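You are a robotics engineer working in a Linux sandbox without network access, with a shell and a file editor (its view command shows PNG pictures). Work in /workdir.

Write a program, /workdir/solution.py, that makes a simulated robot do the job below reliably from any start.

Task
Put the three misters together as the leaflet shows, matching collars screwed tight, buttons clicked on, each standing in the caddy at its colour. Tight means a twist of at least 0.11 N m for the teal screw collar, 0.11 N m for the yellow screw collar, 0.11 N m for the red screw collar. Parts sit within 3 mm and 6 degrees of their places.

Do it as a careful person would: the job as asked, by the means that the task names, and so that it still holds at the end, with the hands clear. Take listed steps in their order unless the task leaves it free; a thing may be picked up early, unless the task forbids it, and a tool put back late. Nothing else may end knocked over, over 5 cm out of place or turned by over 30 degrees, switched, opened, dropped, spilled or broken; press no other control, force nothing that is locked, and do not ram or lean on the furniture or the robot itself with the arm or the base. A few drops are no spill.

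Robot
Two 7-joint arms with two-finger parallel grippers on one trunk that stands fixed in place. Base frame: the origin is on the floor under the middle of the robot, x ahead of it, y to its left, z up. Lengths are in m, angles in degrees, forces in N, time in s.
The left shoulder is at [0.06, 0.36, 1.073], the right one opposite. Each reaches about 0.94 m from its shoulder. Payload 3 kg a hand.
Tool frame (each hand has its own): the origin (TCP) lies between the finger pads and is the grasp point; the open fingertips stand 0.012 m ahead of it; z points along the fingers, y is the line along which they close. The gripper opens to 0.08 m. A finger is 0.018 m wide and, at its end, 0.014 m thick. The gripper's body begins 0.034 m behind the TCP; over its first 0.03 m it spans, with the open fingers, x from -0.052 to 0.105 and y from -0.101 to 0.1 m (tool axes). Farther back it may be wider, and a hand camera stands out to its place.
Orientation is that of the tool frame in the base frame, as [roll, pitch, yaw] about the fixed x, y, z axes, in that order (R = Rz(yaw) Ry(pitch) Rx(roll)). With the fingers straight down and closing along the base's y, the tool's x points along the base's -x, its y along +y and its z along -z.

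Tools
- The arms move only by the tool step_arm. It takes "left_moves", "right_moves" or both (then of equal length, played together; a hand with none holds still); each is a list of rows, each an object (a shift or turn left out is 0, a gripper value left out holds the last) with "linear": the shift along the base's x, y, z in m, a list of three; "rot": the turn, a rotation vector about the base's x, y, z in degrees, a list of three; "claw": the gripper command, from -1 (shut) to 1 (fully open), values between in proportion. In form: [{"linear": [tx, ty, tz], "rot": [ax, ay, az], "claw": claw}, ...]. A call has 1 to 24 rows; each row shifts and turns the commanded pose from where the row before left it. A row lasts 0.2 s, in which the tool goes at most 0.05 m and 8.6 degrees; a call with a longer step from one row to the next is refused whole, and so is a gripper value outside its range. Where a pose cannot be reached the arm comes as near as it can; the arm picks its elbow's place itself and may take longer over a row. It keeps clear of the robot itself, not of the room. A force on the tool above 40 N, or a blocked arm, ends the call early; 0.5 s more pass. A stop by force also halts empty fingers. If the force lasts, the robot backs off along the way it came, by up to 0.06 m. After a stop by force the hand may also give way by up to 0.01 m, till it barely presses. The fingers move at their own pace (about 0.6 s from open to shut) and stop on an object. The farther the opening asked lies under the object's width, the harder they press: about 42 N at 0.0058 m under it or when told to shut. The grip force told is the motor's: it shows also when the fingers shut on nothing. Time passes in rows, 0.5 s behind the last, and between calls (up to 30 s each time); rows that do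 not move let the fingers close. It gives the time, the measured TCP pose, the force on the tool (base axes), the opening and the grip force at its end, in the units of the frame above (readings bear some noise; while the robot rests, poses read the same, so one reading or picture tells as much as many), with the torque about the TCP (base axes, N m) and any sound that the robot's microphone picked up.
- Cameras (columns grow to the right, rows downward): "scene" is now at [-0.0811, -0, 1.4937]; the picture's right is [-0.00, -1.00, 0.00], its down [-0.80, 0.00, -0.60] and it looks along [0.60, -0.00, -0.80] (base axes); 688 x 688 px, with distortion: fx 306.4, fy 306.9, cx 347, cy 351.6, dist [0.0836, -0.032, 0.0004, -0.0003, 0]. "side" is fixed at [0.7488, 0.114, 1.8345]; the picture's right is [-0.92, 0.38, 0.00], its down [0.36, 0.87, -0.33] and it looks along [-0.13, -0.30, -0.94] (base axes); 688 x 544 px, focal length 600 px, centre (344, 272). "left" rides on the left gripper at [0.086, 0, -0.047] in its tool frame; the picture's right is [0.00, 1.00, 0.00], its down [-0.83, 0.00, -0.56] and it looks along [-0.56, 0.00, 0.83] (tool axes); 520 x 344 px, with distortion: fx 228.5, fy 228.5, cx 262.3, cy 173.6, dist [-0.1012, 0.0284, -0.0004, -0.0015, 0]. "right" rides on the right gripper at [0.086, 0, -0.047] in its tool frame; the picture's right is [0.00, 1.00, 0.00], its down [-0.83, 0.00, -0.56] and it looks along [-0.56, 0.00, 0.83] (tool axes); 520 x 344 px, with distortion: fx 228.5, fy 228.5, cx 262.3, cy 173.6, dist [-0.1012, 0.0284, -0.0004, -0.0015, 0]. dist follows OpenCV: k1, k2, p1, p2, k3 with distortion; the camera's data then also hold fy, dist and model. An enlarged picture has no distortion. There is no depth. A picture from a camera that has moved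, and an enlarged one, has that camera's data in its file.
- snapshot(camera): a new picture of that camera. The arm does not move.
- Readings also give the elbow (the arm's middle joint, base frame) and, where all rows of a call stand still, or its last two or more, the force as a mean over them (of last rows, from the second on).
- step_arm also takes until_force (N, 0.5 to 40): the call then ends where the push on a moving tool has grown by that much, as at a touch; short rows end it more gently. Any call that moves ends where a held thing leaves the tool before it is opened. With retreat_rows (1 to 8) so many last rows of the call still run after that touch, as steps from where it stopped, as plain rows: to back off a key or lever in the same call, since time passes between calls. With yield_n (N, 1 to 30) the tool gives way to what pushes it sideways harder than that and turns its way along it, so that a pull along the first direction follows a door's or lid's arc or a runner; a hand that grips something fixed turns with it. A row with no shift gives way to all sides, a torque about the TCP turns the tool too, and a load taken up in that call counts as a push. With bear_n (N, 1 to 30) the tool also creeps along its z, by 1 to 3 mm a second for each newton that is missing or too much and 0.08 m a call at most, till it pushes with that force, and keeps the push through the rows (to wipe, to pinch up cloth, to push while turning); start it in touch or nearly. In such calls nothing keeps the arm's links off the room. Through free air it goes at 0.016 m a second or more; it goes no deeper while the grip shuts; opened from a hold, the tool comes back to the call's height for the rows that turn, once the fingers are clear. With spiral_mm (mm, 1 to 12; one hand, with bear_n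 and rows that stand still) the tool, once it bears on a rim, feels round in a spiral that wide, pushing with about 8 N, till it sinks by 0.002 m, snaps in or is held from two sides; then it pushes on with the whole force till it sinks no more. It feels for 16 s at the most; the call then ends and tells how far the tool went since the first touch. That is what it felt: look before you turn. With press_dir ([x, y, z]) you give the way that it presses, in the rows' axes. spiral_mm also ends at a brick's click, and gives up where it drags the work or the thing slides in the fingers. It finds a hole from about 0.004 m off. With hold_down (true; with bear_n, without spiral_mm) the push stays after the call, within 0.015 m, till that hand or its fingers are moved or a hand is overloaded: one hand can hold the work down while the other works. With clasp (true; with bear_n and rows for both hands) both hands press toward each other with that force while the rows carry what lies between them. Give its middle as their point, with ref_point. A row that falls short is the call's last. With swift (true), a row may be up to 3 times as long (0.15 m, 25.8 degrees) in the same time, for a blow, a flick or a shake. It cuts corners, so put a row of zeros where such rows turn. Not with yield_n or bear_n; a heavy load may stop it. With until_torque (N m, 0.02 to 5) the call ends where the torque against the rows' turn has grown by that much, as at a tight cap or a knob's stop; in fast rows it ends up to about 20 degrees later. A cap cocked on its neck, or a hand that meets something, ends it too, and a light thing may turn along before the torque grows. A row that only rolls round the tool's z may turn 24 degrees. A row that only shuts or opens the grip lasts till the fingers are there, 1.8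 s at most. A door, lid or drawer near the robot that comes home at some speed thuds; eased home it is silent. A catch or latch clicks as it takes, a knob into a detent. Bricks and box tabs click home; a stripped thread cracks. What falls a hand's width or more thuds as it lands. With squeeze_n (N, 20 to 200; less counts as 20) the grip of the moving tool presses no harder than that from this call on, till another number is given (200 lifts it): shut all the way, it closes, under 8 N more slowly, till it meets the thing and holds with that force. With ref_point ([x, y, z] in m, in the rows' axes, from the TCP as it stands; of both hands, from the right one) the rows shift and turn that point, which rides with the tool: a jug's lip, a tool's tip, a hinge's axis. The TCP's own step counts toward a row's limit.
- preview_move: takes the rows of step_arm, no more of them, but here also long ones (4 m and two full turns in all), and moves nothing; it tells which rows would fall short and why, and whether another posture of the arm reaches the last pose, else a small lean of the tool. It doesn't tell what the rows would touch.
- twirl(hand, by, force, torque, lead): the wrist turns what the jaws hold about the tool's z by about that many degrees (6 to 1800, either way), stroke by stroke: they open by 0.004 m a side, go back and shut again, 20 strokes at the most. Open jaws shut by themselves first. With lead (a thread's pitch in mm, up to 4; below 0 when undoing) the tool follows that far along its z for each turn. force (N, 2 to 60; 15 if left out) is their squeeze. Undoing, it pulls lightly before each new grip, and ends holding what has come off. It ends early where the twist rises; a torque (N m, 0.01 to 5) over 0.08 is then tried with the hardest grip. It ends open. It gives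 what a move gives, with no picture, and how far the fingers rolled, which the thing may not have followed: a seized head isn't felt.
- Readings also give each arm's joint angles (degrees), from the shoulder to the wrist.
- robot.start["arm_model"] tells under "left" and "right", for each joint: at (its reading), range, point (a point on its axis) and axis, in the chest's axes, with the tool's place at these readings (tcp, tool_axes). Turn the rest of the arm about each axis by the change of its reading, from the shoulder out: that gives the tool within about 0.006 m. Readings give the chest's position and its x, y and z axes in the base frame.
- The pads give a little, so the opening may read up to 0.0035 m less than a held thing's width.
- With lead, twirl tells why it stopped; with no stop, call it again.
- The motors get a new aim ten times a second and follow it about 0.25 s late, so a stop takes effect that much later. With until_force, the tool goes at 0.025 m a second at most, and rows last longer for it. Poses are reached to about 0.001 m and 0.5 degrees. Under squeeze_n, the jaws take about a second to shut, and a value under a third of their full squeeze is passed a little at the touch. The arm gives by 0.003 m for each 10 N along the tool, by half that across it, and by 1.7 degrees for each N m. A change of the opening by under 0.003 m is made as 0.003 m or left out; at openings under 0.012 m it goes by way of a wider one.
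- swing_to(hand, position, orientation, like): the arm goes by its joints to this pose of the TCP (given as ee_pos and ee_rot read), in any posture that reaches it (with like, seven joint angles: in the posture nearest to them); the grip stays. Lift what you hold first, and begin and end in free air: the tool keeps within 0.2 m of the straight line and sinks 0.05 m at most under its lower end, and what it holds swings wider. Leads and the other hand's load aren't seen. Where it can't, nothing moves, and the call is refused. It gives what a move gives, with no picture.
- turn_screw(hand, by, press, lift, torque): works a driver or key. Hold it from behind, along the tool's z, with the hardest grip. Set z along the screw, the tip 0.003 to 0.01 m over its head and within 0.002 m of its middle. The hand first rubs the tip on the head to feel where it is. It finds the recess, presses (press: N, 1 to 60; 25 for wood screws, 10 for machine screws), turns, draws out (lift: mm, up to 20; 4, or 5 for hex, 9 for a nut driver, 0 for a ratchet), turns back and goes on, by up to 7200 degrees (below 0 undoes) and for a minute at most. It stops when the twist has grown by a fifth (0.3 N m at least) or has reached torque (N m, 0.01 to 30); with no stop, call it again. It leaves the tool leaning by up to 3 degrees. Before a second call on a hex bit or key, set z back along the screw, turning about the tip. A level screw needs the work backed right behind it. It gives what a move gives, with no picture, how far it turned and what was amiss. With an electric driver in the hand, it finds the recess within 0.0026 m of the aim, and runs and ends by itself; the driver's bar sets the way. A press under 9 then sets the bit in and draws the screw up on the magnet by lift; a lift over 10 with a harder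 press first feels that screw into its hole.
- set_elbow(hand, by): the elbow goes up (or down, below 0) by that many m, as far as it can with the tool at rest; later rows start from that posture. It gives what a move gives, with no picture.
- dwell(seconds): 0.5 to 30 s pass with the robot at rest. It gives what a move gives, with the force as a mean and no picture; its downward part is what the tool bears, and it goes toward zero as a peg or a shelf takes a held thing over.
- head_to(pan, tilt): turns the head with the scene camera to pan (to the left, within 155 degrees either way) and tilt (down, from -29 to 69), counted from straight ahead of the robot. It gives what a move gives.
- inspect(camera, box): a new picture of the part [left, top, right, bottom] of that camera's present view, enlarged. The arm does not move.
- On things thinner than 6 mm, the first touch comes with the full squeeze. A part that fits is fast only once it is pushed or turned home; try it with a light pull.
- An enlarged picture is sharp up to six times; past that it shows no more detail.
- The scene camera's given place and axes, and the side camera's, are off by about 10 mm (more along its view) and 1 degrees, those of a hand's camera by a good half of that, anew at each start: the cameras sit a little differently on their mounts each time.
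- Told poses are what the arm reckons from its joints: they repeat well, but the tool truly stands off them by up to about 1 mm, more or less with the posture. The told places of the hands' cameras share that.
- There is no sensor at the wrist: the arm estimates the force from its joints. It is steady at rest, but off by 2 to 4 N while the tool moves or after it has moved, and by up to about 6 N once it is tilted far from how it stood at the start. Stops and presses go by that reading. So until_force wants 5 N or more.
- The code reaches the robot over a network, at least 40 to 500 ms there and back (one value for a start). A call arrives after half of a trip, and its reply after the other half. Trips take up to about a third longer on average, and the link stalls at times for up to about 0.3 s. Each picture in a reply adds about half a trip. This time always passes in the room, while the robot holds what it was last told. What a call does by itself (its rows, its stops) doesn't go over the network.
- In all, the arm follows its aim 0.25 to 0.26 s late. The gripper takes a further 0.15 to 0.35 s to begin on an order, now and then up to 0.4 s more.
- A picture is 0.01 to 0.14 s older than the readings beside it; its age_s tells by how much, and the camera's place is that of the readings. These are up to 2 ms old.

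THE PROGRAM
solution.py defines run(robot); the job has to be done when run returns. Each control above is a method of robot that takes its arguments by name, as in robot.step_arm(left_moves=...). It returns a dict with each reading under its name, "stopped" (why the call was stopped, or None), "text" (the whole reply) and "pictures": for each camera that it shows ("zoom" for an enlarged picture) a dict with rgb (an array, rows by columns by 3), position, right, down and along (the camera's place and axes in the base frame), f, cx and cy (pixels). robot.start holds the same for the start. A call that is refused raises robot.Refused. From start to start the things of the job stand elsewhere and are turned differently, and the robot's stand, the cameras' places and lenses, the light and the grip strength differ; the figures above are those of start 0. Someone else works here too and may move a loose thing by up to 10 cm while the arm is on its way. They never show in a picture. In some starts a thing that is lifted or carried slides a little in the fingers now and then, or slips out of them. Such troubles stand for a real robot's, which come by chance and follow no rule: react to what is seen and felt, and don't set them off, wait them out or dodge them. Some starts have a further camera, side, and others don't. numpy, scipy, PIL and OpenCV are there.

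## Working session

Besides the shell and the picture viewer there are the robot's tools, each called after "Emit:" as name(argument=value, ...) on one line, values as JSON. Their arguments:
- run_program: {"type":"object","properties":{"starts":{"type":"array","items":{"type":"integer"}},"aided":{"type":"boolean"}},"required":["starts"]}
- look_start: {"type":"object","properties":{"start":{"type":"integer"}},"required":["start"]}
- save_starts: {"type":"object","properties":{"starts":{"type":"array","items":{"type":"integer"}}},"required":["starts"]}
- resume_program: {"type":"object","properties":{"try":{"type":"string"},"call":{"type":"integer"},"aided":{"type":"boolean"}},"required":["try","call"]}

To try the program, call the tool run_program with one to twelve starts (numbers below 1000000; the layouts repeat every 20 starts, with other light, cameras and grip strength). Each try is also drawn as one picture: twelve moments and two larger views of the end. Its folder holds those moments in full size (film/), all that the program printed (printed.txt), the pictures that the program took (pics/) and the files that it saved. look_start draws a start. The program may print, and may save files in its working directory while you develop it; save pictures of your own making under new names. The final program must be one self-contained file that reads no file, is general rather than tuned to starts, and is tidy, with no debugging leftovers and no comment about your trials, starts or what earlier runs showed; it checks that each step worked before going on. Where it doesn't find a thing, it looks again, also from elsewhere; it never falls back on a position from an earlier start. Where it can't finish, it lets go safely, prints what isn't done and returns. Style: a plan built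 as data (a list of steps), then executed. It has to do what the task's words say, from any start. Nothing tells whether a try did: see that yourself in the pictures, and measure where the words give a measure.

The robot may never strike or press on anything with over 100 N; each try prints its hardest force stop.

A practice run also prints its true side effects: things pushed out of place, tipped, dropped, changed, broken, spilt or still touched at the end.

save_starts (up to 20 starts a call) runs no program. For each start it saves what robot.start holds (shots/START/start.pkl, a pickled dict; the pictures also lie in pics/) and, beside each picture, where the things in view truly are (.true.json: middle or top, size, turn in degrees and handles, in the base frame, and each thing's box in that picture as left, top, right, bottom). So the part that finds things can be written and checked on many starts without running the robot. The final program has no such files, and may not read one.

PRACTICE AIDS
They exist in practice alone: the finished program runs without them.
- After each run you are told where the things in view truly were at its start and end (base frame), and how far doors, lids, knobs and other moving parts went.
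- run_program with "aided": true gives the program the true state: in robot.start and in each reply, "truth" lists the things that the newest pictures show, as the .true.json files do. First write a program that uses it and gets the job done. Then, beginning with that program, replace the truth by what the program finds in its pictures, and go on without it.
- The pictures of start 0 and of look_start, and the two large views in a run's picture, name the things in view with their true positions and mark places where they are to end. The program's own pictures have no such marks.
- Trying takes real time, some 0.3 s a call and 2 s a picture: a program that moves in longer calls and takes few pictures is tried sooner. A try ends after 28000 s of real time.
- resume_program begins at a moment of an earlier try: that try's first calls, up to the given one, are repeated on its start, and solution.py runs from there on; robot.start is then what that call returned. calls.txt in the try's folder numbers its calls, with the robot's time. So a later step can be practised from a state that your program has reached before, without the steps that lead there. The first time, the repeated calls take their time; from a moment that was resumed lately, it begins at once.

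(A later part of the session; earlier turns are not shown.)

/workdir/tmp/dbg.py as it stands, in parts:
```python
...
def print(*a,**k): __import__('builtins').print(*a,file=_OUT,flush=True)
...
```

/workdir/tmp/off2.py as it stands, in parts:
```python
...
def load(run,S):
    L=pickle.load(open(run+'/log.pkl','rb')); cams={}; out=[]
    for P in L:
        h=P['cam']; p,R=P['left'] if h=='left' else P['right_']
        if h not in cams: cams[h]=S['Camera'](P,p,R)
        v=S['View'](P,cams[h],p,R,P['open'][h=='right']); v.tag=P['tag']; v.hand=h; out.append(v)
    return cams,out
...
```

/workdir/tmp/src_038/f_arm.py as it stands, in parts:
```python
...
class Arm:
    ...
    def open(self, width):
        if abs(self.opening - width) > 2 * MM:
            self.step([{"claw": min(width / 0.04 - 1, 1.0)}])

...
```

Emit:
run_program(starts=[300,302,304,306,307,308,310,313,315,319], aided=true)

```text
start 300: the program ran to its end; ended at 1390 s after 1022 calls; force stops 0; side effects: none; picture: runs/039_start300/film.png
truly, at the start (base frame, m): wooden caddy middle [0.599, 0.058, 0.816], turned -54.0 degrees; teal mister bottle middle [0.613, -0.099, 0.849], turned 159.0 degrees; spray pump middle [0.456, 0.138, 0.867], turned -45.0 degrees; yellow mister bottle middle [0.708, -0.079, 0.849], turned 116.0 degrees; spray pump middle [0.488, 0.17, 0.867], turned -45.0 degrees; red mister bottle middle [0.639, -0.196, 0.849], turned 98.0 degrees; spray pump middle [0.52, 0.202, 0.867], turned -45.0 degrees; teal screw collar middle [0.762, -0.031, 0.808], turned -20.0 degrees; spray button middle [0.521, -0.072, 0.807], turned -177.0 degrees; yellow screw collar middle [0.728, -0.299, 0.808], turned -101.0 degrees; spray button middle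 [0.444, 0.037, 0.807], turned 100.0 degrees; red screw collar middle [0.81, -0.081, 0.808], turned -57.0 degrees; spray button middle [0.582, -0.047, 0.807], turned -78.0 degrees; drying stand middle [0.488, 0.17, 0.85], turned 45.0 degrees; pail's wire loop middle [0.645, 0.352, 0.898], turned to -0.0 degrees (shut 0.0, open 85.0); wide wash brush middle [0.672, 0.467, 0.901], turned -55.0 degrees
truly, at the end (base frame, m): wooden caddy middle [0.599, 0.058, 0.816], turned -54.0 degrees; teal mister bottle middle [0.567, 0.115, 0.857], turned 91.0 degrees; spray pump middle [0.566, 0.116, 0.874], turned -135.0 degrees; yellow mister bottle middle [0.606, 0.063, 0.857], turned 113.0 degrees; spray pump middle [0.606, 0.063, 0.874], turned -150.0 degrees; red mister bottle middle [0.643, 0.01, 0.857], turned 35.0 degrees; spray pump middle [0.642, 0.01, 0.874], turned -152.0 degrees; teal screw collar middle [0.567, 0.115, 0.903], turned -76.0 degrees; spray button middle [0.566, 0.116, 0.931], turned -167.0 degrees; yellow screw collar middle [0.606, 0.063, 0.903], turned -20.0 degrees; spray button middle [0.606, 0.063, 0.931], turned 61.0 degrees; red screw collar middle [0.643, 0.01, 0.903], turned 125.0 degrees; spray button middle [0.642, 0.01, 0.931], turned 140.0 degrees
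truly, parts that move: pail's wire loop turns from 0 (shut) to 85 (open) degrees: -0 at the start, -0 to -0 on the way, -0 at the end

start 302: the program ran to its end; ended at 1497 s after 1096 calls; force stops 0; side effects: none; picture: runs/039_start302/film.png
truly, at the start (base frame, m): wooden caddy middle [0.612, -0.029, 0.816], turned -39.0 degrees; teal mister bottle middle [0.68, -0.184, 0.849], turned -49.0 degrees; spray pump middle [0.45, 0.035, 0.867], turned -41.0 degrees; yellow mister bottle middle [0.76, -0.088, 0.849], turned -61.0 degrees; spray pump middle [0.479, 0.069, 0.867], turned -41.0 degrees; red mister bottle middle [0.491, -0.093, 0.849], turned -147.0 degrees; spray pump middle [0.509, 0.103, 0.867], turned -41.0 degrees; teal screw collar middle [0.794, -0.157, 0.808], turned -122.0 degrees; spray button middle [0.41, -0.054, 0.807], turned 20.0 degrees; yellow screw collar middle [0.707, -0.242, 0.808], turned -104.0 degrees; spray button middle [0.581, -0.137, 0.807], turned -22.0 degrees; red screw collar middle [0.756, -0.209, 0.808], turned -34.0 degrees; spray button middle [0.459, -0.041, 0.807], turned -19.0 degrees; pail's wire loop middle [0.645, 0.281, 0.898], turned to -0.0 degrees (shut 0.0, open 85.0); drying stand middle [0.479, 0.069, 0.85], turned 49.0 degrees; wide wash brush middle [0.672, 0.396, 0.901], turned -55.0 degrees
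truly, at the end (base frame, m): wooden caddy middle [0.613, -0.029, 0.816], turned -39.0 degrees; teal mister bottle middle [0.568, 0.019, 0.857], turned -108.0 degrees; spray pump middle [0.568, 0.019, 0.874], turned 168.0 degrees; yellow mister bottle middle [0.618, -0.022, 0.857], turned -140.0 degrees; spray pump middle [0.618, -0.022, 0.874], turned -129.0 degrees; red mister bottle middle [0.669, -0.065, 0.857], turned 134.0 degrees; spray pump middle [0.669, -0.064, 0.874], turned -122.0 degrees; teal screw collar middle [0.568, 0.019, 0.903], turned -113.0 degrees; spray button middle [0.618, -0.022, 0.931], turned 1.0 degrees; yellow screw collar middle [0.618, -0.022, 0.903], turned -59.0 degrees; spray button middle [0.568, 0.019, 0.931], turned -8.0 degrees; red screw collar middle [0.669, -0.065, 0.903], turned 146.0 degrees; spray button middle [0.669, -0.064, 0.931], turned -1.0 degrees
truly, parts that move: pail's wire loop turns from 0 (shut) to 85 (open) degrees: -0 at the start, -0 to -0 on the way, -0 at the end

start 304: the program ran to its end; ended at 1465 s after 928 calls; force stops 0; side effects: none; picture: runs/039_start304/film.png
truly, at the start (base frame, m): wooden caddy middle [0.654, 0.12, 0.816], turned -36.0 degrees; teal mister bottle middle [0.679, -0.059, 0.849], turned -48.0 degrees; spray pump middle [0.491, 0.173, 0.867], turned -45.0 degrees; yellow mister bottle middle [0.791, 0.009, 0.849], turned 164.0 degrees; spray pump middle [0.523, 0.205, 0.867], turned -45.0 degrees; red mister bottle middle [0.644, -0.12, 0.849], turned 159.0 degrees; spray pump middle [0.555, 0.237, 0.867], turned -45.0 degrees; teal screw collar middle [0.719, -0.129, 0.808], turned -120.0 degrees; spray button middle [0.439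, 0.09, 0.807], turned 131.0 degrees; yellow screw collar middle [0.689, -0.197, 0.808], turned 64.0 degrees; spray button middle [0.564, 0.055, 0.807], turned -106.0 degrees; red screw collar middle [0.885, -0.063, 0.808], turned -32.0 degrees; spray button middle [0.582, -0.016, 0.807], turned -162.0 degrees; drying stand middle [0.523, 0.205, 0.85], turned 45.0 degrees; pail's wire loop middle [0.68, 0.387, 0.898], turned to -0.0 degrees (shut 0.0, open 85.0); wide wash brush middle [0.708, 0.502, 0.901], turned -55.0 degrees
truly, at the end (base frame, m): wooden caddy middle [0.654, 0.12, 0.816], turned -36.0 degrees; teal mister bottle middle [0.607, 0.165, 0.857], turned -31.0 degrees; spray pump middle [0.57, 0.19, 0.807], turned 139.0 degrees; yellow mister bottle middle [0.66, 0.127, 0.857], turned 48.0 degrees; spray pump middle [0.66, 0.126, 0.874], turned -137.0 degrees; red mister bottle middle [0.712, 0.088, 0.857], turned 93.0 degrees; spray pump middle [0.712, 0.088, 0.874], turned -135.0 degrees; teal screw collar middle [0.719, -0.129, 0.808], turned -120.0 degrees; spray button middle [0.439, 0.09, 0.807], turned 131.0 degrees; yellow screw collar middle [0.66, 0.127, 0.903], turned 159.0 degrees; spray button middle [0.712, 0.088, 0.931], turned -88.0 degrees; red screw collar middle [0.712, 0.088, 0.903], turned -22.0 degrees; spray button middle [0.66, 0.126, 0.931], turned -147.0 degrees
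truly, parts that move: pail's wire loop turns from 0 (shut) to 85 (open) degrees: -0 at the start, -0 to -0 on the way, -0 at the end

start 306: the program ran to its end; ended at 1565 s after 1102 calls; force stops 0; side effects: none; picture: runs/039_start306/film.png
truly, at the start (base frame, m): wooden caddy middle [0.589, 0.037, 0.816], turned -39.0 degrees; teal mister bottle middle [0.675, -0.081, 0.849], turned -63.0 degrees; spray pump middle [0.427, 0.103, 0.867], turned -50.0 degrees; yellow mister bottle middle [0.519, -0.083, 0.849], turned -147.0 degrees; spray pump middle [0.462, 0.132, 0.867], turned -50.0 degrees; red mister bottle middle [0.62, -0.146, 0.849], turned 133.0 degrees; spray pump middle [0.496, 0.161, 0.867], turned -50.0 degrees; teal screw collar middle [0.791, -0.126, 0.808], turned 117.0 degrees; spray button middle [0.395, -0.032, 0.807], turned -18.0 degrees; yellow screw collar middle [0.613, -0.225, 0.808], turned -95.0 degrees; spray button middle [0.574, -0.113, 0.807], turned -33.0 degrees; red screw collar middle [0.704, -0.22, 0.808], turned -93.0 degrees; spray button middle [0.709, -0.122, 0.807], turned -151.0 degrees; pail's wire loop middle [0.61, 0.316, 0.898], turned to -0.0 degrees (shut 0.0, open 85.0); wide wash brush middle [0.637, 0.431, 0.901], turned -55.0 degrees; black flat brush middle [0.656, 0.445, 0.902], turned -48.0 degrees
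truly, at the end (base frame, m): wooden caddy middle [0.59, 0.037, 0.816], turned -39.0 degrees; teal mister bottle middle [0.544, 0.083, 0.857], turned -61.0 degrees; spray pump middle [0.544, 0.084, 0.874], turned -128.0 degrees; yellow mister bottle middle [0.594, 0.043, 0.857], turned 146.0 degrees; spray pump middle [0.594, 0.043, 0.874], turned -130.0 degrees; red mister bottle middle [0.646, 0.002, 0.857], turned -178.0 degrees; spray pump middle [0.646, 0.002, 0.874], turned -11.0 degrees; teal screw collar middle [0.544, 0.083, 0.903], turned -35.0 degrees; spray button middle [0.594, 0.043, 0.931], turned -26.0 degrees; yellow screw collar middle [0.594, 0.043, 0.903], turned 7.0 degrees; spray button middle [0.544, 0.084, 0.931], turned -16.0 degrees; red screw collar middle [0.646, 0.002, 0.903], turned -156.0 degrees; spray button middle [0.646, 0.002, 0.931], turned -60.0 degrees
truly, parts that move: pail's wire loop turns from 0 (shut) to 85 (open) degrees: -0 at the start, -0 to -0 on the way, -0 at the end

start 307: the program ran to its end; ended at 1517 s after 1083 calls; force stops 0; side effects: none; picture: runs/039_start307/film.png
truly, at the start (base frame, m): wooden caddy middle [0.558, 0.023, 0.816], turned -56.0 degrees; teal mister bottle middle [0.718, -0.245, 0.849], turned 45.0 degrees; spray pump middle [0.407, 0.087, 0.867], turned -42.0 degrees; yellow mister bottle middle [0.444, -0.095, 0.849], turned 86.0 degrees; spray pump middle [0.437, 0.12, 0.867], turned -42.0 degrees; red mister bottle middle [0.619, -0.137, 0.849], turned 88.0 degrees; spray pump middle [0.468, 0.154, 0.867], turned -42.0 degrees; teal screw collar middle [0.766, -0.182, 0.808], turned -54.0 degrees; spray button middle [0.463, -0.017, 0.807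], turned -106.0 degrees; yellow screw collar middle [0.662, -0.285, 0.808], turned -88.0 degrees; spray button middle [0.505, -0.114, 0.807], turned -166.0 degrees; red screw collar middle [0.723, -0.079, 0.808], turned 108.0 degrees; spray button middle [0.593, -0.191, 0.807], turned 12.0 degrees; pail's wire loop middle [0.61, 0.316, 0.898], turned to -0.0 degrees (shut 0.0, open 85.0); drying stand middle [0.437, 0.12, 0.85], turned 48.0 degrees; wide wash brush middle [0.637, 0.431, 0.901], turned -55.0 degrees
truly, at the end (base frame, m): wooden caddy middle [0.558, 0.023, 0.816], turned -56.0 degrees; teal mister bottle middle [0.529, 0.081, 0.857], turned 165.0 degrees; spray pump middle [0.529, 0.081, 0.874], turned -143.0 degrees; yellow mister bottle middle [0.565, 0.027, 0.857], turned 3.0 degrees; spray pump middle [0.565, 0.027, 0.874], turned -142.0 degrees; red mister bottle middle [0.603, -0.026, 0.857], turned 10.0 degrees; spray pump middle [0.602, -0.026, 0.874], turned -150.0 degrees; teal screw collar middle [0.529, 0.081, 0.903], turned 133.0 degrees; spray button middle [0.602, -0.026, 0.931], turned -105.0 degrees; yellow screw collar middle [0.565, 0.027, 0.903], turned 7.0 degrees; spray button middle [0.529, 0.081, 0.931], turned -153.0 degrees; red screw collar middle [0.603, -0.026, 0.903], turned 129.0 degrees; spray button middle [0.565, 0.027, 0.931], turned 32.0 degrees
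truly, parts that move: pail's wire loop turns from 0 (shut) to 85 (open) degrees: -0 at the start, -0 to -0 on the way, -0 at the end

start 308: the program ran to its end; ended at 2318 s after 1470 calls; force stops 0; side effects: none; picture: runs/039_start308/film.png
truly, at the start (base frame, m): wooden caddy middle [0.732, 0.035, 0.816], turned -37.0 degrees; teal mister bottle middle [0.852, -0.067, 0.849], turned -45.0 degrees; spray pump middle [0.57, 0.102, 0.867], turned -49.0 degrees; yellow mister bottle middle [0.717, -0.102, 0.849], turned 61.0 degrees; spray pump middle [0.604, 0.131, 0.867], turned -49.0 degrees; red mister bottle middle [0.587, -0.026, 0.849], turned -27.0 degrees; spray pump middle [0.638, 0.161, 0.867], turned -49.0 degrees; teal screw collar middle [0.922, -0.103, 0.808], turned -77.0 degrees; spray button middle [0.558, -0.072, 0.807], turned 168.0 degrees; yellow screw collar middle [0.825, -0.124, 0.808], turned 111.0 degrees; spray button middle [0.665, -0.027, 0.807], turned 83.0 degrees; red screw collar middle [0.781, -0.242, 0.808], turned -102.0 degrees; spray button middle [0.754, -0.138, 0.807], turned -128.0 degrees; pail's wire loop middle [0.751, 0.316, 0.898], turned to -0.0 degrees (shut 0.0, open 85.0); drying stand middle [0.604, 0.131, 0.85], turned 41.0 degrees; wide wash brush middle [0.778, 0.431, 0.901], turned -55.0 degrees
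truly, at the end (base frame, m): wooden caddy middle [0.731, 0.035, 0.816], turned -37.0 degrees; teal mister bottle middle [0.685, 0.081, 0.857], turned -71.0 degrees; spray pump middle [0.685, 0.081, 0.874], turned -118.0 degrees; yellow mister bottle middle [0.736, 0.042, 0.857], turned -35.0 degrees; spray pump middle [0.736, 0.041, 0.874], turned -147.0 degrees; red mister bottle middle [0.788, 0.001, 0.857], turned 16.0 degrees; spray pump middle [0.788, 0.001, 0.874], turned 42.0 degrees; teal screw collar middle [0.685, 0.081, 0.903], turned -116.0 degrees; spray button middle [0.685, 0.081, 0.931], turned 174.0 degrees; yellow screw collar middle [0.736, 0.042, 0.903], turned 47.0 degrees; spray button middle [0.788, 0.001, 0.931], turned -9.0 degrees; red screw collar middle [0.788, 0.001, 0.903], turned -25.0 degrees; spray button middle [0.736, 0.041, 0.931], turned -127.0 degrees
truly, parts that move: pail's wire loop turns from 0 (shut) to 85 (open) degrees: -0 at the start, -0 to -0 on the way, -0 at the end

start 310: the program ran to its end; ended at 1629 s after 1159 calls; force stops 0; side effects: none; picture: runs/039_start310/film.png
truly, at the start (base frame, m): wooden caddy middle [0.618, 0.019, 0.816], turned 125.0 degrees; teal mister bottle middle [0.53, -0.071, 0.849], turned 139.0 degrees; spray pump middle [0.421, 0.109, 0.867], turned -48.0 degrees; yellow mister bottle middle [0.56, -0.134, 0.849], turned -170.0 degrees; spray pump middle [0.454, 0.139, 0.867], turned -48.0 degrees; red mister bottle middle [0.359, 0.044, 0.849], turned -23.0 degrees; spray pump middle [0.487, 0.17, 0.867], turned -48.0 degrees; teal screw collar middle [0.777, -0.125, 0.808], turned 128.0 degrees; spray button middle [0.457, -0.109, 0.807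], turned -19.0 degrees; yellow screw collar middle [0.637, -0.249, 0.808], turned 151.0 degrees; spray button middle [0.656, -0.137, 0.807], turned 124.0 degrees; red screw collar middle [0.617, -0.175, 0.808], turned -31.0 degrees; spray button middle [0.578, -0.2, 0.807], turned 77.0 degrees; pail's wire loop middle [0.61, 0.316, 0.898], turned to -0.0 degrees (shut 0.0, open 85.0); wide wash brush middle [0.637, 0.431, 0.901], turned -55.0 degrees; black flat brush middle [0.656, 0.445, 0.902], turned -48.0 degrees
truly, at the end (base frame, m): wooden caddy middle [0.62, 0.02, 0.816], turned 124.0 degrees; teal mister bottle middle [0.65, -0.038, 0.857], turned 35.0 degrees; spray pump middle [0.65, -0.038, 0.874], turned -155.0 degrees; yellow mister bottle middle [0.614, 0.017, 0.857], turned 111.0 degrees; spray pump middle [0.614, 0.017, 0.874], turned -133.0 degrees; red mister bottle middle [0.577, 0.069, 0.857], turned 177.0 degrees; spray pump middle [0.577, 0.07, 0.874], turned -140.0 degrees; teal screw collar middle [0.65, -0.038, 0.903], turned -173.0 degrees; spray button middle [0.614, 0.017, 0.931], turned -17.0 degrees; yellow screw collar middle [0.614, 0.017, 0.903], turned -86.0 degrees; spray button middle [0.577, 0.07, 0.931], turned 153.0 degrees; red screw collar middle [0.577, 0.069, 0.903], turned 41.0 degrees; spray button middle [0.65, -0.038, 0.931], turned 89.0 degrees
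truly, parts that move: pail's wire loop turns from 0 (shut) to 85 (open) degrees: -0 at the start, -0 to -0 on the way, -0 at the end

start 313: the program ran to its end; ended at 2487 s after 1752 calls; force stops 0; side effects: none; picture: runs/039_start313/film.png
truly, at the start (base frame, m): wooden caddy middle [0.541, 0.008, 0.816], turned -62.0 degrees; teal mister bottle middle [0.622, -0.126, 0.849], turned -1.0 degrees; spray pump middle [0.421, 0.103, 0.867], turned -45.0 degrees; yellow mister bottle middle [0.708, -0.07, 0.849], turned -41.0 degrees; spray pump middle [0.453, 0.134, 0.867], turned -45.0 degrees; red mister bottle middle [0.687, -0.312, 0.849], turned 78.0 degrees; spray pump middle [0.484, 0.166, 0.867], turned -45.0 degrees; teal screw collar middle [0.74, -0.122, 0.808], turned -21.0 degrees; spray button middle [0.373, 0.011, 0.807], turned -48.0 degrees; yellow screw collar middle [0.602, -0.213, 0.808], turned -21.0 degrees; spray button middle [0.458, -0.049, 0.807], turned -161.0 degrees; red screw collar middle [0.717, -0.186, 0.808], turned -51.0 degrees; spray button middle [0.522, -0.146, 0.807], turned 99.0 degrees; drying stand middle [0.453, 0.134, 0.85], turned 45.0 degrees; pail's wire loop middle [0.61, 0.316, 0.898], turned to -0.0 degrees (shut 0.0, open 85.0); wide wash brush middle [0.637, 0.431, 0.901], turned -55.0 degrees
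truly, at the end (base frame, m): wooden caddy middle [0.542, 0.008, 0.816], turned -63.0 degrees; teal mister bottle middle [0.519, 0.068, 0.857], turned -77.0 degrees; spray pump middle [0.52, 0.069, 0.874], turned -141.0 degrees; yellow mister bottle middle [0.55, 0.011, 0.857], turned -122.0 degrees; spray pump middle [0.549, 0.011, 0.874], turned -42.0 degrees; red mister bottle middle [0.578, -0.046, 0.857], turned 72.0 degrees; spray pump middle [0.578, -0.046, 0.874], turned -94.0 degrees; teal screw collar middle [0.519, 0.068, 0.903], turned 146.0 degrees; spray button middle [0.578, -0.046, 0.931], turned 179.0 degrees; yellow screw collar middle [0.55, 0.011, 0.903], turned 54.0 degrees; spray button middle [0.549, 0.011, 0.931], turned 69.0 degrees; red screw collar middle [0.578, -0.046, 0.903], turned 161.0 degrees; spray button middle [0.52, 0.069, 0.931], turned 105.0 degrees
truly, parts that move: pail's wire loop turns from 0 (shut) to 85 (open) degrees: -0 at the start, -0 to -0 on the way, -0 at the end

start 315: the program ran to its end; ended at 1130 s after 668 calls; force stops 0; side effects: ms stand tipped; picture: runs/039_start315/film.png
truly, at the start (base frame, m): wooden caddy middle [0.685, 0.011, 0.816], turned -40.0 degrees; teal mister bottle middle [0.631, -0.104, 0.849], turned -94.0 degrees; spray pump middle [0.517, 0.097, 0.867], turned -31.0 degrees; yellow mister bottle middle [0.537, 0.006, 0.849], turned 142.0 degrees; spray pump middle [0.54, 0.135, 0.867], turned -31.0 degrees; red mister bottle middle [0.433, 0.039, 0.849], turned 114.0 degrees; spray pump middle [0.564, 0.174, 0.867], turned -31.0 degrees; teal screw collar middle [0.82, -0.089, 0.808], turned -40.0 degrees; spray button middle [0.486, -0.015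, 0.807], turned 68.0 degrees; yellow screw collar middle [0.654, -0.206, 0.808], turned 50.0 degrees; spray button middle [0.553, -0.053, 0.807], turned 110.0 degrees; red screw collar middle [0.771, -0.244, 0.808], turned -57.0 degrees; spray button middle [0.673, -0.146, 0.807], turned -177.0 degrees; pail's wire loop middle [0.68, 0.316, 0.898], turned to -0.0 degrees (shut 0.0, open 85.0); drying stand middle [0.54, 0.135, 0.85], turned 59.0 degrees; wide wash brush middle [0.708, 0.431, 0.901], turned -55.0 degrees
truly, at the end (base frame, m): wooden caddy middle [0.685, 0.011, 0.816], turned -40.0 degrees; teal mister bottle middle [0.641, 0.06, 0.857], turned -81.0 degrees; spray pump middle [0.641, 0.06, 0.874], turned -131.0 degrees; yellow mister bottle middle [0.69, 0.017, 0.857], turned 150.0 degrees; spray pump middle [0.494, 0.222, 0.811], turned 26.0 degrees; red mister bottle middle [0.74, -0.025, 0.857], turned 94.0 degrees; spray pump middle [0.541, 0.19, 0.813], turned -8.0 degrees; teal screw collar middle [0.82, -0.089, 0.808], turned -40.0 degrees; spray button middle [0.486, -0.015, 0.807], turned 68.0 degrees; yellow screw collar middle [0.654, -0.206, 0.808], turned 50.0 degrees; spray button middle [0.553, -0.053, 0.807], turned 110.0 degrees; red screw collar middle [0.771, -0.244, 0.808], turned -57.0 degrees; spray button middle [0.673, -0.146, 0.807], turned -177.0 degrees
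truly, parts that move: pail's wire loop turns from 0 (shut) to 85 (open) degrees: -0 at the start, -0 to -0 on the way, -0 at the end

start 319: the program ran to its end; ended at 1478 s after 1022 calls; force stops 0; side effects: none; picture: runs/039_start319/film.png
truly, at the start (base frame, m): wooden caddy middle [0.62, 0.081, 0.816], turned -56.0 degrees; teal mister bottle middle [0.713, -0.086, 0.849], turned 120.0 degrees; spray pump middle [0.457, 0.136, 0.867], turned -44.0 degrees; yellow mister bottle middle [0.766, -0.032, 0.849], turned -10.0 degrees; spray pump middle [0.488, 0.168, 0.867], turned -44.0 degrees; red mister bottle middle [0.637, -0.112, 0.849], turned -60.0 degrees; spray pump middle [0.519, 0.201, 0.867], turned -44.0 degrees; teal screw collar middle [0.813, -0.104, 0.808], turned -163.0 degrees; spray button middle [0.45, 0.034, 0.807], turned -153.0 degrees; yellow screw collar middle [0.676, -0.187, 0.808], turned 15.0 degrees; spray button middle [0.582, 0.001, 0.807], turned 80.0 degrees; red screw collar middle [0.751, -0.166, 0.808], turned -120.0 degrees; spray button middle [0.56, -0.077, 0.807], turned -57.0 degrees; drying stand middle [0.488, 0.168, 0.85], turned 46.0 degrees; pail's wire loop middle [0.645, 0.352, 0.898], turned to -0.0 degrees (shut 0.0, open 85.0); wide wash brush middle [0.672, 0.467, 0.901], turned -55.0 degrees
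truly, at the end (base frame, m): wooden caddy middle [0.621, 0.082, 0.816], turned -56.0 degrees; teal mister bottle middle [0.591, 0.139, 0.857], turned 22.0 degrees; spray pump middle [0.591, 0.139, 0.874], turned -138.0 degrees; yellow mister bottle middle [0.628, 0.086, 0.857], turned -91.0 degrees; spray pump middle [0.627, 0.086, 0.874], turned -131.0 degrees; red mister bottle middle [0.665, 0.032, 0.857], turned -128.0 degrees; spray pump middle [0.665, 0.032, 0.874], turned -130.0 degrees; teal screw collar middle [0.591, 0.139, 0.903], turned -57.0 degrees; spray button middle [0.665, 0.032, 0.931], turned -91.0 degrees; yellow screw collar middle [0.628, 0.086, 0.903], turned 123.0 degrees; spray button middle [0.627, 0.086, 0.931], turned 92.0 degrees; red screw collar middle [0.665, 0.032, 0.903], turned 59.0 degrees; spray button middle [0.591, 0.139, 0.931], turned -43.0 degrees
truly, parts that move: pail's wire loop turns from 0 (shut) to 85 (open) degrees: -0 at the start, -0 to -0 on the way, -0 at the end
```

```bash
cd /workdir; cat tmp/brief.sh; tmp/brief.sh 039_start315 190 | head -120
```

```text
#!/bin/bash
# the unusual lines of a log
grep -vE "^ +[0-9.]+ +(#[0-9]+ (hold|caddy|NECK|PUMP|BOTTLE|COLLAR|BUTTON|CAPPED|SHOULDERS)|paint|elbow|grip|lower True|calib|stroke|read|pick|==|HEARD (snap|click))|^         the|^        [a-z]" /workdir/runs/$1/log.txt | cut -c1-${2:-190} | sed 's/  */ /g'
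 0.0 TODO {('collar', 'yellow'), ('pump', 'teal')}
 269.4 TEST DROP the teal mister's pump [ 611.5 67.9 1028.5]
 270.8 HEARD thud
put a pump into the teal bottle: test drop
 273.8 joints right [ 19 30 22 84 -12 67 -38] [ 611. 67.9 1028.4] h 83 t 0
 273.8 joints left [ -8 -43 -11 134 -7 88 -16] [ 350.4 499.8 1220.5] h 0 t -0
 273.8 LOST the teal mister's pump [ 611. 67.9 1028.4] [0.0, 32.8]
 347.5 LOST the teal mister's pump [ 611. 67.9 1028.4] [79.8, 79.8]
 382.9 #45-49 fallen 0.80 guess [526.5 25.4 811.7] mid [525.4 31.7 810.2] lean 90 bearing -87 ('spray pump', [0.525, 0.032, 0.81], 90)
 382.9 rescue right 33.4 open 23 at 15 grip [528.3 -15.8 819.6] h 93 t 10 lean -90 end None
 382.9 rescue left 7.4 open 23 at 19 grip [528.6 -19.9 817.6] h -87 t -45 lean 90 end (array([640., 60., 907.]), 'h -92 t 45')
 382.9 rescue right 33.6 open 23 at 13 grip [528.2 -13.8 818.3] h 93 t -0 lean -90 end None
 382.9 rescue left 7.5 open 23 at 17 grip [528.5 -18.7 817.7] h -87 t -30 lean 90 end (array([640., 60., 907.]), 'h -122 t 60')
 414.5 LOST the teal mister's pump [ 644.2 66.5 1031.8] [79.8, 10.6]
put a pump into the teal bottle: the drying stand is not to be seen
 500.2 joints right [ 7 -47 -21 134 -16 90 -7] [ 350.2 -498.8 1219.9] h 0 t 0
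 500.2 joints left [ 15 24 16 72 4 114 21] [ 539.2 60.6 1150.3] h -12 t -32
put a pump into the teal bottle: the drying stand is not to be seen
 574.1 joints right [ 4 -46 -19 134 -14 89 -9] [ 351. -498.6 1219.5] h 0 t 0
 574.1 joints left [ 24 24 6 71 6 115 16] [ 539.6 60.6 1150.4] h -15 t -32
 585.8 LOST the yellow mister's pump [542.5 135. 900. ] [79.8, 22.7]
put a pump into the yellow bottle: the yellow mister's pump is not where it was seen
 585.8 joints right [ -2 -44 -15 135 -11 88 -13] [ 350.9 -498.7 1219.5] h 0 t 0
 585.8 joints left [ 17 5 7 129 -1 45 -44] [542.7 136.1 961.3] h -70 t -0
put a pump into the yellow bottle: the drying stand is not to be seen
 658.0 joints right [ 3 -45 -19 134 -13 89 -9] [ 351.5 -498.7 1220.1] h 0 t -0
 658.0 joints left [ 21 23 7 73 9 113 23] [ 539.6 59.4 1150.1] h -7 t -32
put a pump into the yellow bottle: the drying stand is not to be seen
 736.6 joints right [ 15 -49 -26 133 -19 92 -3] [ 350.6 -499.7 1219.7] h 0 t -0
 736.6 joints left [ 25 22 2 74 11 112 23] [ 540.3 60.9 1150. ] h -6 t -32
 754.6 LOST the red mister's pump [567. 172.7 900. ] [22.7, 80.1]
put a pump into the red bottle: the red mister's pump is not where it was seen
 754.6 joints right [ 28 38 22 82 -10 56 -40] [567.3 172.7 961.1] h 91 t 7
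 754.6 joints left [ 8 -47 -22 134 -16 90 -7] [ 350.2 499.6 1219.7] h -0 t -0
put a pump into the red bottle: the drying stand is not to be seen
 827.5 joints right [ 16 -50 -27 134 -20 92 -2] [ 349.8 -500.5 1219.9] h 0 t 0
 827.5 joints left [ 19 24 10 72 6 114 20] [ 540.2 60.5 1150.1] h -11 t -32
put a pump into the red bottle: the drying stand is not to be seen
 904.9 joints right [ 9 -47 -22 134 -16 90 -6] [ 349.7 -500.6 1218.8] h -0 t -0
 904.9 joints left [ 19 23 9 74 9 112 25] [ 540.6 59. 1149.7] h -5 t -32
look for the collars and buttons again: the drying stand is not to be seen
 976.1 joints right [ 9 -47 -22 134 -16 91 -7] [ 349.8 -500.8 1220.2] h 0 t -0
 976.1 joints left [ 21 23 9 73 7 113 21] [ 540.4 60.3 1150. ] h -10 t -32
look for the collars and buttons again: the drying stand is not to be seen
 1046.5 joints right [ 9 -48 -22 134 -16 90 -6] [ 349.4 -500. 1220. ] h 0 t 0
 1046.5 joints left [ 21 23 8 73 7 113 21] [ 540.2 60.2 1149.6] h -10 t -32
look for the collars and buttons again: the drying stand is not to be seen
 1119.6 joints right [ 9 -47 -23 134 -16 91 -6] [ 349.9 -500.7 1219.6] h 0 t -0
 1119.6 joints left [ 23 23 5 73 9 113 21] [ 540.2 60.1 1149.6] h -9 t -32
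Not done: put a pump into the teal bottle
Not done: put a pump into the yellow bottle
Not done: put a pump into the red bottle
Not done: start the teal collar on its thread
Not done: screw the teal collar down
Not done: twist the teal collar tight
Not done: start the yellow collar on its thread
Not done: screw the yellow collar down
Not done: twist the yellow collar tight
Not done: start the red collar on its thread
Not done: screw the red collar down
Not done: twist the red collar tight
Not done: click a button onto the teal mister
Not done: click a button onto the yellow mister
Not done: click a button onto the red mister
 1129.7 end
```

```bash
cd /workdir; tmp/brief.sh 039_start304 190 | head -60
```

```text
 0.0 TODO {('body', 'teal'), ('pump', 'teal')}
 243.9 TEST DROP the teal mister's pump [ 554.1 168.8 1026.3]
 245.3 HEARD thud
put a pump into the teal bottle: test drop
 248.0 joints right [-17 -43 -5 135 -4 87 -21] [ 348.6 -500.6 1218.9] h 0 t 0
 248.0 joints left [ 9 0 11 125 0 54 -50] [ 554. 168.8 1026.2] h -71 t 0
 248.0 LOST the teal mister's pump [ 554. 168.8 1026.2] [80.1, 0.0]
 318.2 LOST the teal mister's pump [ 554. 168.8 1026.2] [80.1, 80.1]
 351.9 #45-49 fallen 0.46 guess [493.2 170.7 867. ] mid [497.4 171.1 856.7] lean 5 bearing 171 ('spray pump', [0.523, 0.205, 0.867], 0)
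 378.2 #50-54 fallen 0.48 guess [606.9 164.9 874. ] mid [610.2 165.6 873.5] lean 6 bearing -179 ('spray pump', [0.57, 0.19, 0.807], 85)
 406.1 #55-59 fallen 0.81 guess [572.6 192. 810.1] mid [570.7 190. 808.2] lean 85 bearing 48 ('spray pump', [0.57, 0.19, 0.807], 85)
 406.1 rescue right inf open 23 at 19 grip [605.5 228.2 815.8] h 48 t -50 lean 85 end None
 406.1 rescue left inf open 23 at 13 grip [601.2 223.5 815.8] h -132 t -20 lean -85 end None
 406.1 rescue right inf open 23 at 19 grip [605.5 228.2 815.8] h 48 t -50 lean 85 end None
 406.1 rescue left inf open 23 at 13 grip [601.2 223.5 815.8] h -132 t -20 lean -85 end None
 406.1 rescue right inf open 23 at 19 grip [605.5 228.2 815.8] h 48 t -50 lean 85 end None
 406.1 rescue left inf open 23 at 13 grip [601.2 223.5 815.8] h -132 t -20 lean -85 end None
put a pump into the teal bottle: no hand has room to take the teal mister's pump where it has fallen
 406.1 joints right [-10 -43 -10 134 -7 88 -17] [ 351.4 -498.4 1220.7] h 0 t -0
 406.1 joints left [ 35 23 -10 72 13 114 17] [ 540. 60.8 1151. ] h -9 t -32
 480.9 LOST the teal mister's pump [592.8 214.3 811.1] [80.1, 80.1]
 515.2 #73-77 fallen 0.36 guess [493.2 170.7 867. ] mid [489.5 174.8 853.8] lean 5 bearing -55 ('spray pump', [0.523, 0.205, 0.867], 0)
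 544.4 #78-82 fallen 0.53 guess [606.9 164.9 874. ] mid [611.5 172. 869.5] lean 10 bearing -130 ('spray pump', [0.57, 0.19, 0.807], 85)
 577.1 #83-87 fallen 0.80 guess [574.1 193.8 808.6] mid [570.7 190.3 808.1] lean 85 bearing 48 ('spray pump', [0.57, 0.19, 0.807], 85)
 577.1 rescue right inf open 23 at 19 grip [605.6 228.5 815.8] h 48 t -50 lean 85 end None
 577.1 rescue left inf open 23 at 13 grip [601.3 223.8 815.8] h -132 t -20 lean -85 end None
 577.1 rescue right inf open 23 at 19 grip [605.6 228.5 815.8] h 48 t -50 lean 85 end None
 577.1 rescue left inf open 23 at 13 grip [601.3 223.8 815.8] h -132 t -20 lean -85 end None
 577.1 rescue right inf open 23 at 19 grip [605.6 228.5 815.8] h 48 t -50 lean 85 end None
 577.1 rescue left inf open 23 at 13 grip [601.3 223.8 815.8] h -132 t -20 lean -85 end None
put a pump into the teal bottle: no hand has room to take the teal mister's pump where it has fallen
 577.1 joints right [-13 -43 -8 135 -5 87 -19] [ 350.9 -498.3 1219.8] h -0 t -0
 577.1 joints left [ 50 26 -31 72 20 116 13] [ 540.3 60.8 1149.7] h -9 t -32
 816.0 SWING right [ 32 -57 -34 133 -28 98 8] [ -5 -44 -13 134 -9 88 -15]
 932.6 twist [17 1 42 26] rel 116 rel 110 hand -20
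 980.4 LOST the red mister's collar [882.5 -62.5 800. ] [39.5, 39.5]
start the red collar on its thread: the red mister's collar is not where it was seen
 980.4 joints right [ 23 70 1 45 -52 43 -98] [882.8 -61.8 862.9] h 155 t -45
 980.4 joints left [ 1 -45 -17 134 -12 89 -10] [ 350.5 499.3 1220.2] h 0 t -0
 1036.2 SWING right [ 23 -53 -30 133 -24 94 1] [ -5 -44 -13 134 -9 88 -15]
 1061.3 LOST the red mister's collar [882.5 -62.5 800. ] [79.8, 79.8]
 1107.2 #133-140 fallen 0.89 guess [821. -97.3 809.8] mid [821.7 -98.6 808.5] lean 0 bearing 177 ('red screw collar', [0.822, -0.097, 0.808], 0)
 1188.5 SWING right [ 34 -58 -34 132 -29 98 8] [ -5 -44 -13 134 -9 88 -14]
 1334.9 twist [12 34 52] rel -106 rel -114 hand -15
Not done: put a pump into the teal bottle
Not done: start the teal collar on its thread
Not done: screw the teal collar down
Not done: twist the teal collar tight
Not done: click a button onto the teal mister
 1464.4 end
```

View /workdir/runs/039_start315/film.png

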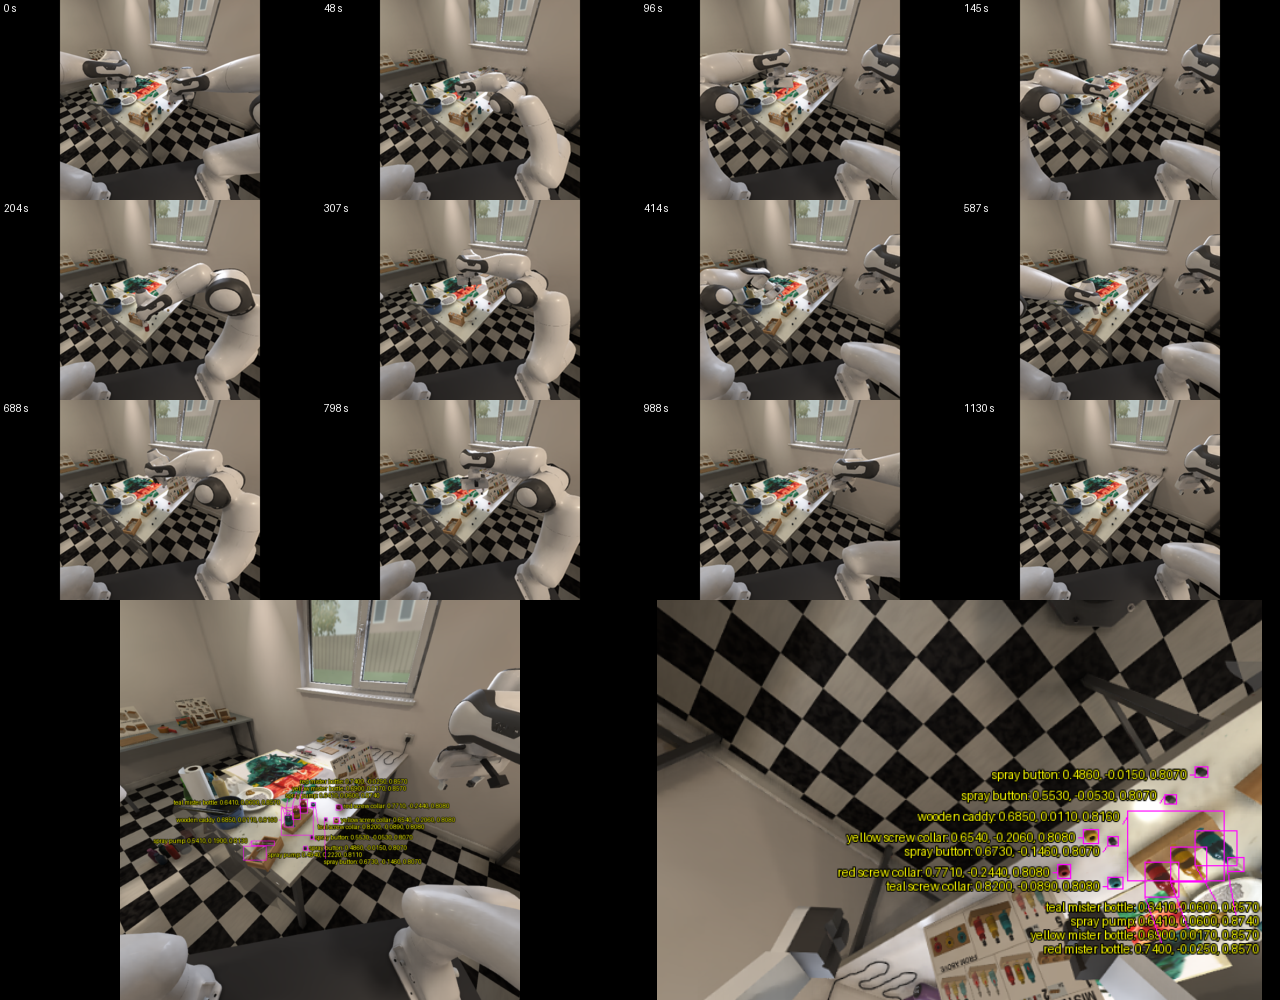

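```bash
cd /workdir; sed -n '/382.9.*#45-49/,/500.2/p' runs/039_start315/log.txt | cut -c1-200; awk '$2>=380 && $2<=420' runs/039_start315/calls.txt | cut -c1-200 | head -50; head -3 runs/039_start315/calls.txt; python - <<'E'
import pickle
L=pickle.load(open('runs/039_start315/log.pkl','rb'))
for i in range(45,56):
    P=L[i]; print(i,P['t'],P['tag'],[(t['name'],t['centre'],t.get('tilt')) for t in P['truth'] or [] if 'stand' in t['name'] or 'pump' in t['name']])
E
grep -n "PUMP\b.*=\|^WHOLE_PUMP\|^BUTTON \|^COLLAR \|^BOTTLE \|^MISTER" -A1 src/c_fit.py | head -30; grep -h "fallen.*spray pump" runs/*/log.txt | awk '$4>0.6' | cut -c1-170
```

```text
  382.9   #45-49 fallen 0.80 guess [526.5  25.4 811.7] mid [525.4  31.7 810.2] lean 90 bearing -87 ('spray pump', [0.525, 0.032, 0.81], 90)
  382.9   rescue right 33.4 open 23 at 15 grip [528.3 -15.8 819.6] h 93 t 10 lean -90 end None
  382.9   rescue left 7.4 open 23 at 19 grip [528.6 -19.9 817.6] h -87 t -45 lean 90 end (array([640.,  60., 907.]), 'h -92 t 45')
  382.9   rescue right 33.6 open 23 at 13 grip [528.2 -13.8 818.3] h 93 t -0 lean -90 end None
  382.9   rescue left 7.5 open 23 at 17 grip [528.5 -18.7 817.7] h -87 t -30 lean 90 end (array([640.,  60., 907.]), 'h -122 t 60')
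  399.9   grip left 10.6 [  7.4  -0.  -17.7] F 42
  408.7   #50 hold pump 0.75 [  7.4  -0.  -17.7] d [ 0.3 -0.1 -0.1] dtilt -1.6 z 1014.2 true spray pump d [-0.3 -0. ] z [0.924, 1.038] tilt 2
  414.5 LOST the teal mister's pump [ 644.2   66.5 1031.8] [79.8, 10.6]
        spray pump [640.  60. 980.] [0.923, 1.038] 1
        spray pump [494. 222. 811.] [0.79, 0.831] 99
        spray pump [541. 190. 813.] [0.795, 0.83] 94
  427.1   elbow left [  -2   37   19   88   43   81 -123] [  -2   37   19   88   43   81 -123]
  478.5   elbow left [-36 -17  48 118  10  83 -20] [-23 -14  37 119   6  82 -16]
  484.6   elbow left [-14   5  41 104 -14  72 -79] [-14   5  41 104 -14  72 -79]
  490.5   elbow left [  7  34  32  63 -20 101 -12] [ 15  31  18  64 -13  99 -15]
put a pump into the teal bottle: the drying stand is not to be seen
  500.2   joints right [  7 -47 -21 134 -16  90  -7] [ 350.2 -498.8 1219.9] h 0 t 0
231 381.6 s step_arm
232 382.9 s dwell
233 383.3 s inspect
234 392.6 s step_arm
235 395.6 s step_arm
236 398.5 s step_arm
237 399.9 s step_arm
238 402.1 s step_arm
239 403.9 s step_arm
240 407.3 s step_arm
241 408.7 s dwell
242 409.0 s inspect
243 410.5 s step_arm
244 411.5 s step_arm
245 412.5 s step_arm
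246 413.5 s step_arm
247 414.5 s step_arm
248 414.9 s snapshot
249 419.9 s step_arm
1 2.9 s step_arm
2 5.0 s step_arm
3 6.3 s dwell
45 363.5 sweep [('spray pump', [0.525, 0.032, 0.81], 90), ('spray pump', [0.54, 0.135, 0.867], 0), ('spray pump', [0.564, 0.174, 0.867], 0), ('drying stand', [0.54, 0.135, 0.85], 0)]
46 368.3 sweep [('spray pump', [0.525, 0.032, 0.81], 90), ('spray pump', [0.54, 0.135, 0.867], 0), ('spray pump', [0.564, 0.174, 0.867], 0), ('drying stand', [0.54, 0.135, 0.85], 0)]
47 372.8 sweep [('spray pump', [0.525, 0.032, 0.81], 90), ('spray pump', [0.54, 0.135, 0.867], 0), ('spray pump', [0.564, 0.174, 0.867], 0), ('drying stand', [0.54, 0.135, 0.85], 0)]
48 378.3 sweep [('spray pump', [0.525, 0.032, 0.81], 90), ('spray pump', [0.54, 0.135, 0.867], 0), ('spray pump', [0.564, 0.174, 0.867], 0), ('drying stand', [0.54, 0.135, 0.85], 0)]
49 382.9 sweep [('spray pump', [0.525, 0.032, 0.81], 90), ('spray pump', [0.54, 0.135, 0.867], 0), ('spray pump', [0.564, 0.174, 0.867], 0), ('drying stand', [0.54, 0.135, 0.85], 0)]
50 408.7 inspect_hold [('spray pump', [0.639, 0.06, 0.981], 2), ('spray pump', [0.494, 0.222, 0.811], 99), ('spray pump', [0.541, 0.19, 0.813], 94), ('drying stand', [0.48, 0.168, 0.825], 99)]
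51 435.7 sweep [('spray pump', [0.641, 0.06, 0.874], 0), ('spray pump', [0.494, 0.222, 0.811], 99), ('spray pump', [0.541, 0.19, 0.813], 94)]
52 439.6 sweep [('spray pump', [0.641, 0.06, 0.874], 0), ('spray pump', [0.494, 0.222, 0.811], 99), ('spray pump', [0.541, 0.19, 0.813], 94)]
53 443.7 sweep [('spray pump', [0.641, 0.06, 0.874], 0), ('spray pump', [0.494, 0.222, 0.811], 99), ('spray pump', [0.541, 0.19, 0.813], 94)]
54 447.8 sweep [('spray pump', [0.641, 0.06, 0.874], 0), ('spray pump', [0.494, 0.222, 0.811], 99), ('spray pump', [0.541, 0.19, 0.813], 94)]
55 451.9 sweep [('spray pump', [0.641, 0.06, 0.874], 0), ('spray pump', [0.494, 0.222, 0.811], 99), ('spray pump', [0.541, 0.19, 0.813], 94)]
101:BOTTLE = Shape(((19.0, 0), (20.0, 1.0), *SHOULDER, (11.0, 99.0)))
102-NECK = BOTTLE.shoulders
103:PUMP = Shape(((10.5, 0), (10.5, 2.0), (6.0, 2.0), *STEM))
104:WHOLE_PUMP = Shape(((1.5, -90.0), (1.5, -28.0), (5.5, -24.0), (5.5, 0), *PUMP.profile))
105:COLLAR = Shape(((14.5, 0), (14.5, 15.5), (13.0, 17.0)), rims=((11.7, 0), (7.0, 17.0)))
106:BUTTON = Shape(((7.95, 0), (7.95, 14.6), (7.35, 15.2)), rims=((2.7, 0),))
107-
--
115:MISTER = Shape((*BOTTLE.profile[:-1], (11.0, 87.0), *raised(CAPPED.profile, 87.0)))
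116-
  500.9   #75-79 fallen 0.79 guess [556.7 184.1 807.3] mid [555.1 183.9 807.2] lean 84 bearing 52 ('spray pump', [0.555, 0.184, 0.807], 85)
  609.2   #93-97 fallen 0.83 guess [555.2 182.5 807.2] mid [555.  184.4 805.3] lean 83 bearing 52 ('spray pump', [0.555, 0.184, 0.807], 85)
  705.1   #111-115 fallen 0.76 guess [556.8 182.7 808.6] mid [555.2 183.8 807.2] lean 84 bearing 52 ('spray pump', [0.555, 0.184, 0.807], 85)
  523.0   #72-76 fallen 0.82 guess [543.3 153.8 812.5] mid [543.7 152.9 811. ] lean 90 bearing -66 ('spray pump', [0.544, 0.153, 0.81], 90)
  617.2   #90-94 fallen 0.85 guess [543.8 153.6 810.3] mid [543.7 152.6 811.3] lean 90 bearing -66 ('spray pump', [0.544, 0.153, 0.81], 90)
  712.5   #108-112 fallen 0.83 guess [544.7 150.8 811.1] mid [543.7 153.  812.6] lean 91 bearing -66 ('spray pump', [0.544, 0.153, 0.81], 90)
  819.6   #129-132 fallen 0.93 guess [417.5  27.5 867. ] mid [417.4  28.2 867.1] lean 1 bearing 68 ('spray pump', [0.418, 0.029, 0.867], 0)
  975.0   #151-158 fallen 0.76 guess [585.9 -75.6 834.4] mid [588.6 -75.1 827.6] lean 117 bearing 22 ('spray pump', [0.589, -0.076, 0.826], 116)
 1106.1   #172-179 fallen 0.74 guess [590.3 -75.3 828.8] mid [588.8 -74.6 827.4] lean 116 bearing 23 ('spray pump', [0.589, -0.075, 0.826], 116)
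 1233.4   #193-200 fallen 0.73 guess [590.7 -73.5 830. ] mid [588.5 -74.2 827.3] lean 116 bearing 24 ('spray pump', [0.589, -0.075, 0.826], 116)
  475.6   #71-75 fallen 0.75 guess [412.3  58.2 811.9] mid [411.6  59.1 810.8] lean 90 bearing -118 ('spray pump', [0.412, 0.059, 0.81], 90)
  593.4   #89-93 fallen 0.80 guess [414.7  62.  810.4] mid [411.7  59.1 810.2] lean 89 bearing -118 ('spray pump', [0.412, 0.059, 0.81], 90)
  715.5   #106-109 fallen 0.84 guess [458.   70.9 831.3] mid [454.8  70.4 830.7] lean 119 bearing -147 ('spray pump', [0.454, 0.07, 0.829], 119)
  560.2   #71-75 fallen 0.76 guess [528.   69.  839.4] mid [526.   70.4 836.7] lean 81 bearing -63 ('spray pump', [0.526, 0.07, 0.837], 80)
  765.0   #95-99 fallen 0.93 guess [566.6  77.4 874. ] mid [568.1  76.8 874.1] lean 1 bearing -162 ('spray pump', [0.568, 0.077, 0.874], 0)
  457.2   #62-69 fallen 0.80 guess [ 461.9 -125.3  809.3] mid [ 462.8 -125.2  807.9] lean 85 bearing 167 ('spray pump', [0.462, -0.124, 0.807], 85)
  668.9   #96-103 fallen 0.77 guess [ 457.5 -159.3  810.6] mid [ 459.5 -156.9  807.7] lean 85 bearing -163 ('spray pump', [0.458, -0.156, 0.807], 85)
  846.6   #123-130 fallen 0.90 guess [537.9 -73.6 874. ] mid [537.7 -72.6 874.1] lean 1 bearing -28 ('spray pump', [0.537, -0.072, 0.874], 0)
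  328.6   #45-49 fallen 0.77 guess [502.2 -16.6 810.1] mid [501.1 -18.4 808.7] lean 86 bearing -91 ('spray pump', [0.501, -0.019, 0.807], 85)
  493.6   #69-73 fallen 0.97 guess [568.6  16.8 874. ] mid [567.7  17.  874.7] lean 1 bearing 57 ('spray pump', [0.568, 0.018, 0.874], 0)
  406.1   #55-59 fallen 0.81 guess [572.6 192.  810.1] mid [570.7 190.  808.2] lean 85 bearing 48 ('spray pump', [0.57, 0.19, 0.807], 85)
  577.1   #83-87 fallen 0.80 guess [574.1 193.8 808.6] mid [570.7 190.3 808.1] lean 85 bearing 48 ('spray pump', [0.57, 0.19, 0.807], 85)
  358.4   #49-53 fallen 0.78 guess [448.   61.2 811.6] mid [447.4  59.5 810.8] lean 90 bearing -90 ('spray pump', [0.448, 0.06, 0.81], 90)
  549.7   #77-84 fallen 0.66 guess [ 610.8 -147.6  815.3] mid [ 624.5 -133.2  808. ] lean 85 bearing -134 ('spray pump', [0.626, -0.131, 0.807], 85)
  633.6   #93-100 fallen 0.81 guess [ 627.9 -132.4  807.7] mid [ 625.9 -131.6  807.5] lean 85 bearing -134 ('spray pump', [0.626, -0.131, 0.807], 85)
  825.8   #125-129 fallen 0.79 guess [643.   -8.  812.4] mid [643.8  -9.2 807. ] lean 85 bearing 168 ('spray pump', [0.644, -0.009, 0.807], 85)
 1076.7   #163-167 fallen 0.79 guess [669.2 112.6 809.1] mid [671.1 114.7 806.4] lean 85 bearing 34 ('spray pump', [0.671, 0.115, 0.807], 85)
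 1243.5   #187-191 fallen 0.99 guess [547.9  10.7 874. ] mid [548.3  10.7 874.4] lean 0 bearing 112 ('spray pump', [0.548, 0.011, 0.874], 0)
  382.9   #45-49 fallen 0.80 guess [526.5  25.4 811.7] mid [525.4  31.7 810.2] lean 90 bearing -87 ('spray pump', [0.525, 0.032, 0.81], 90)
```

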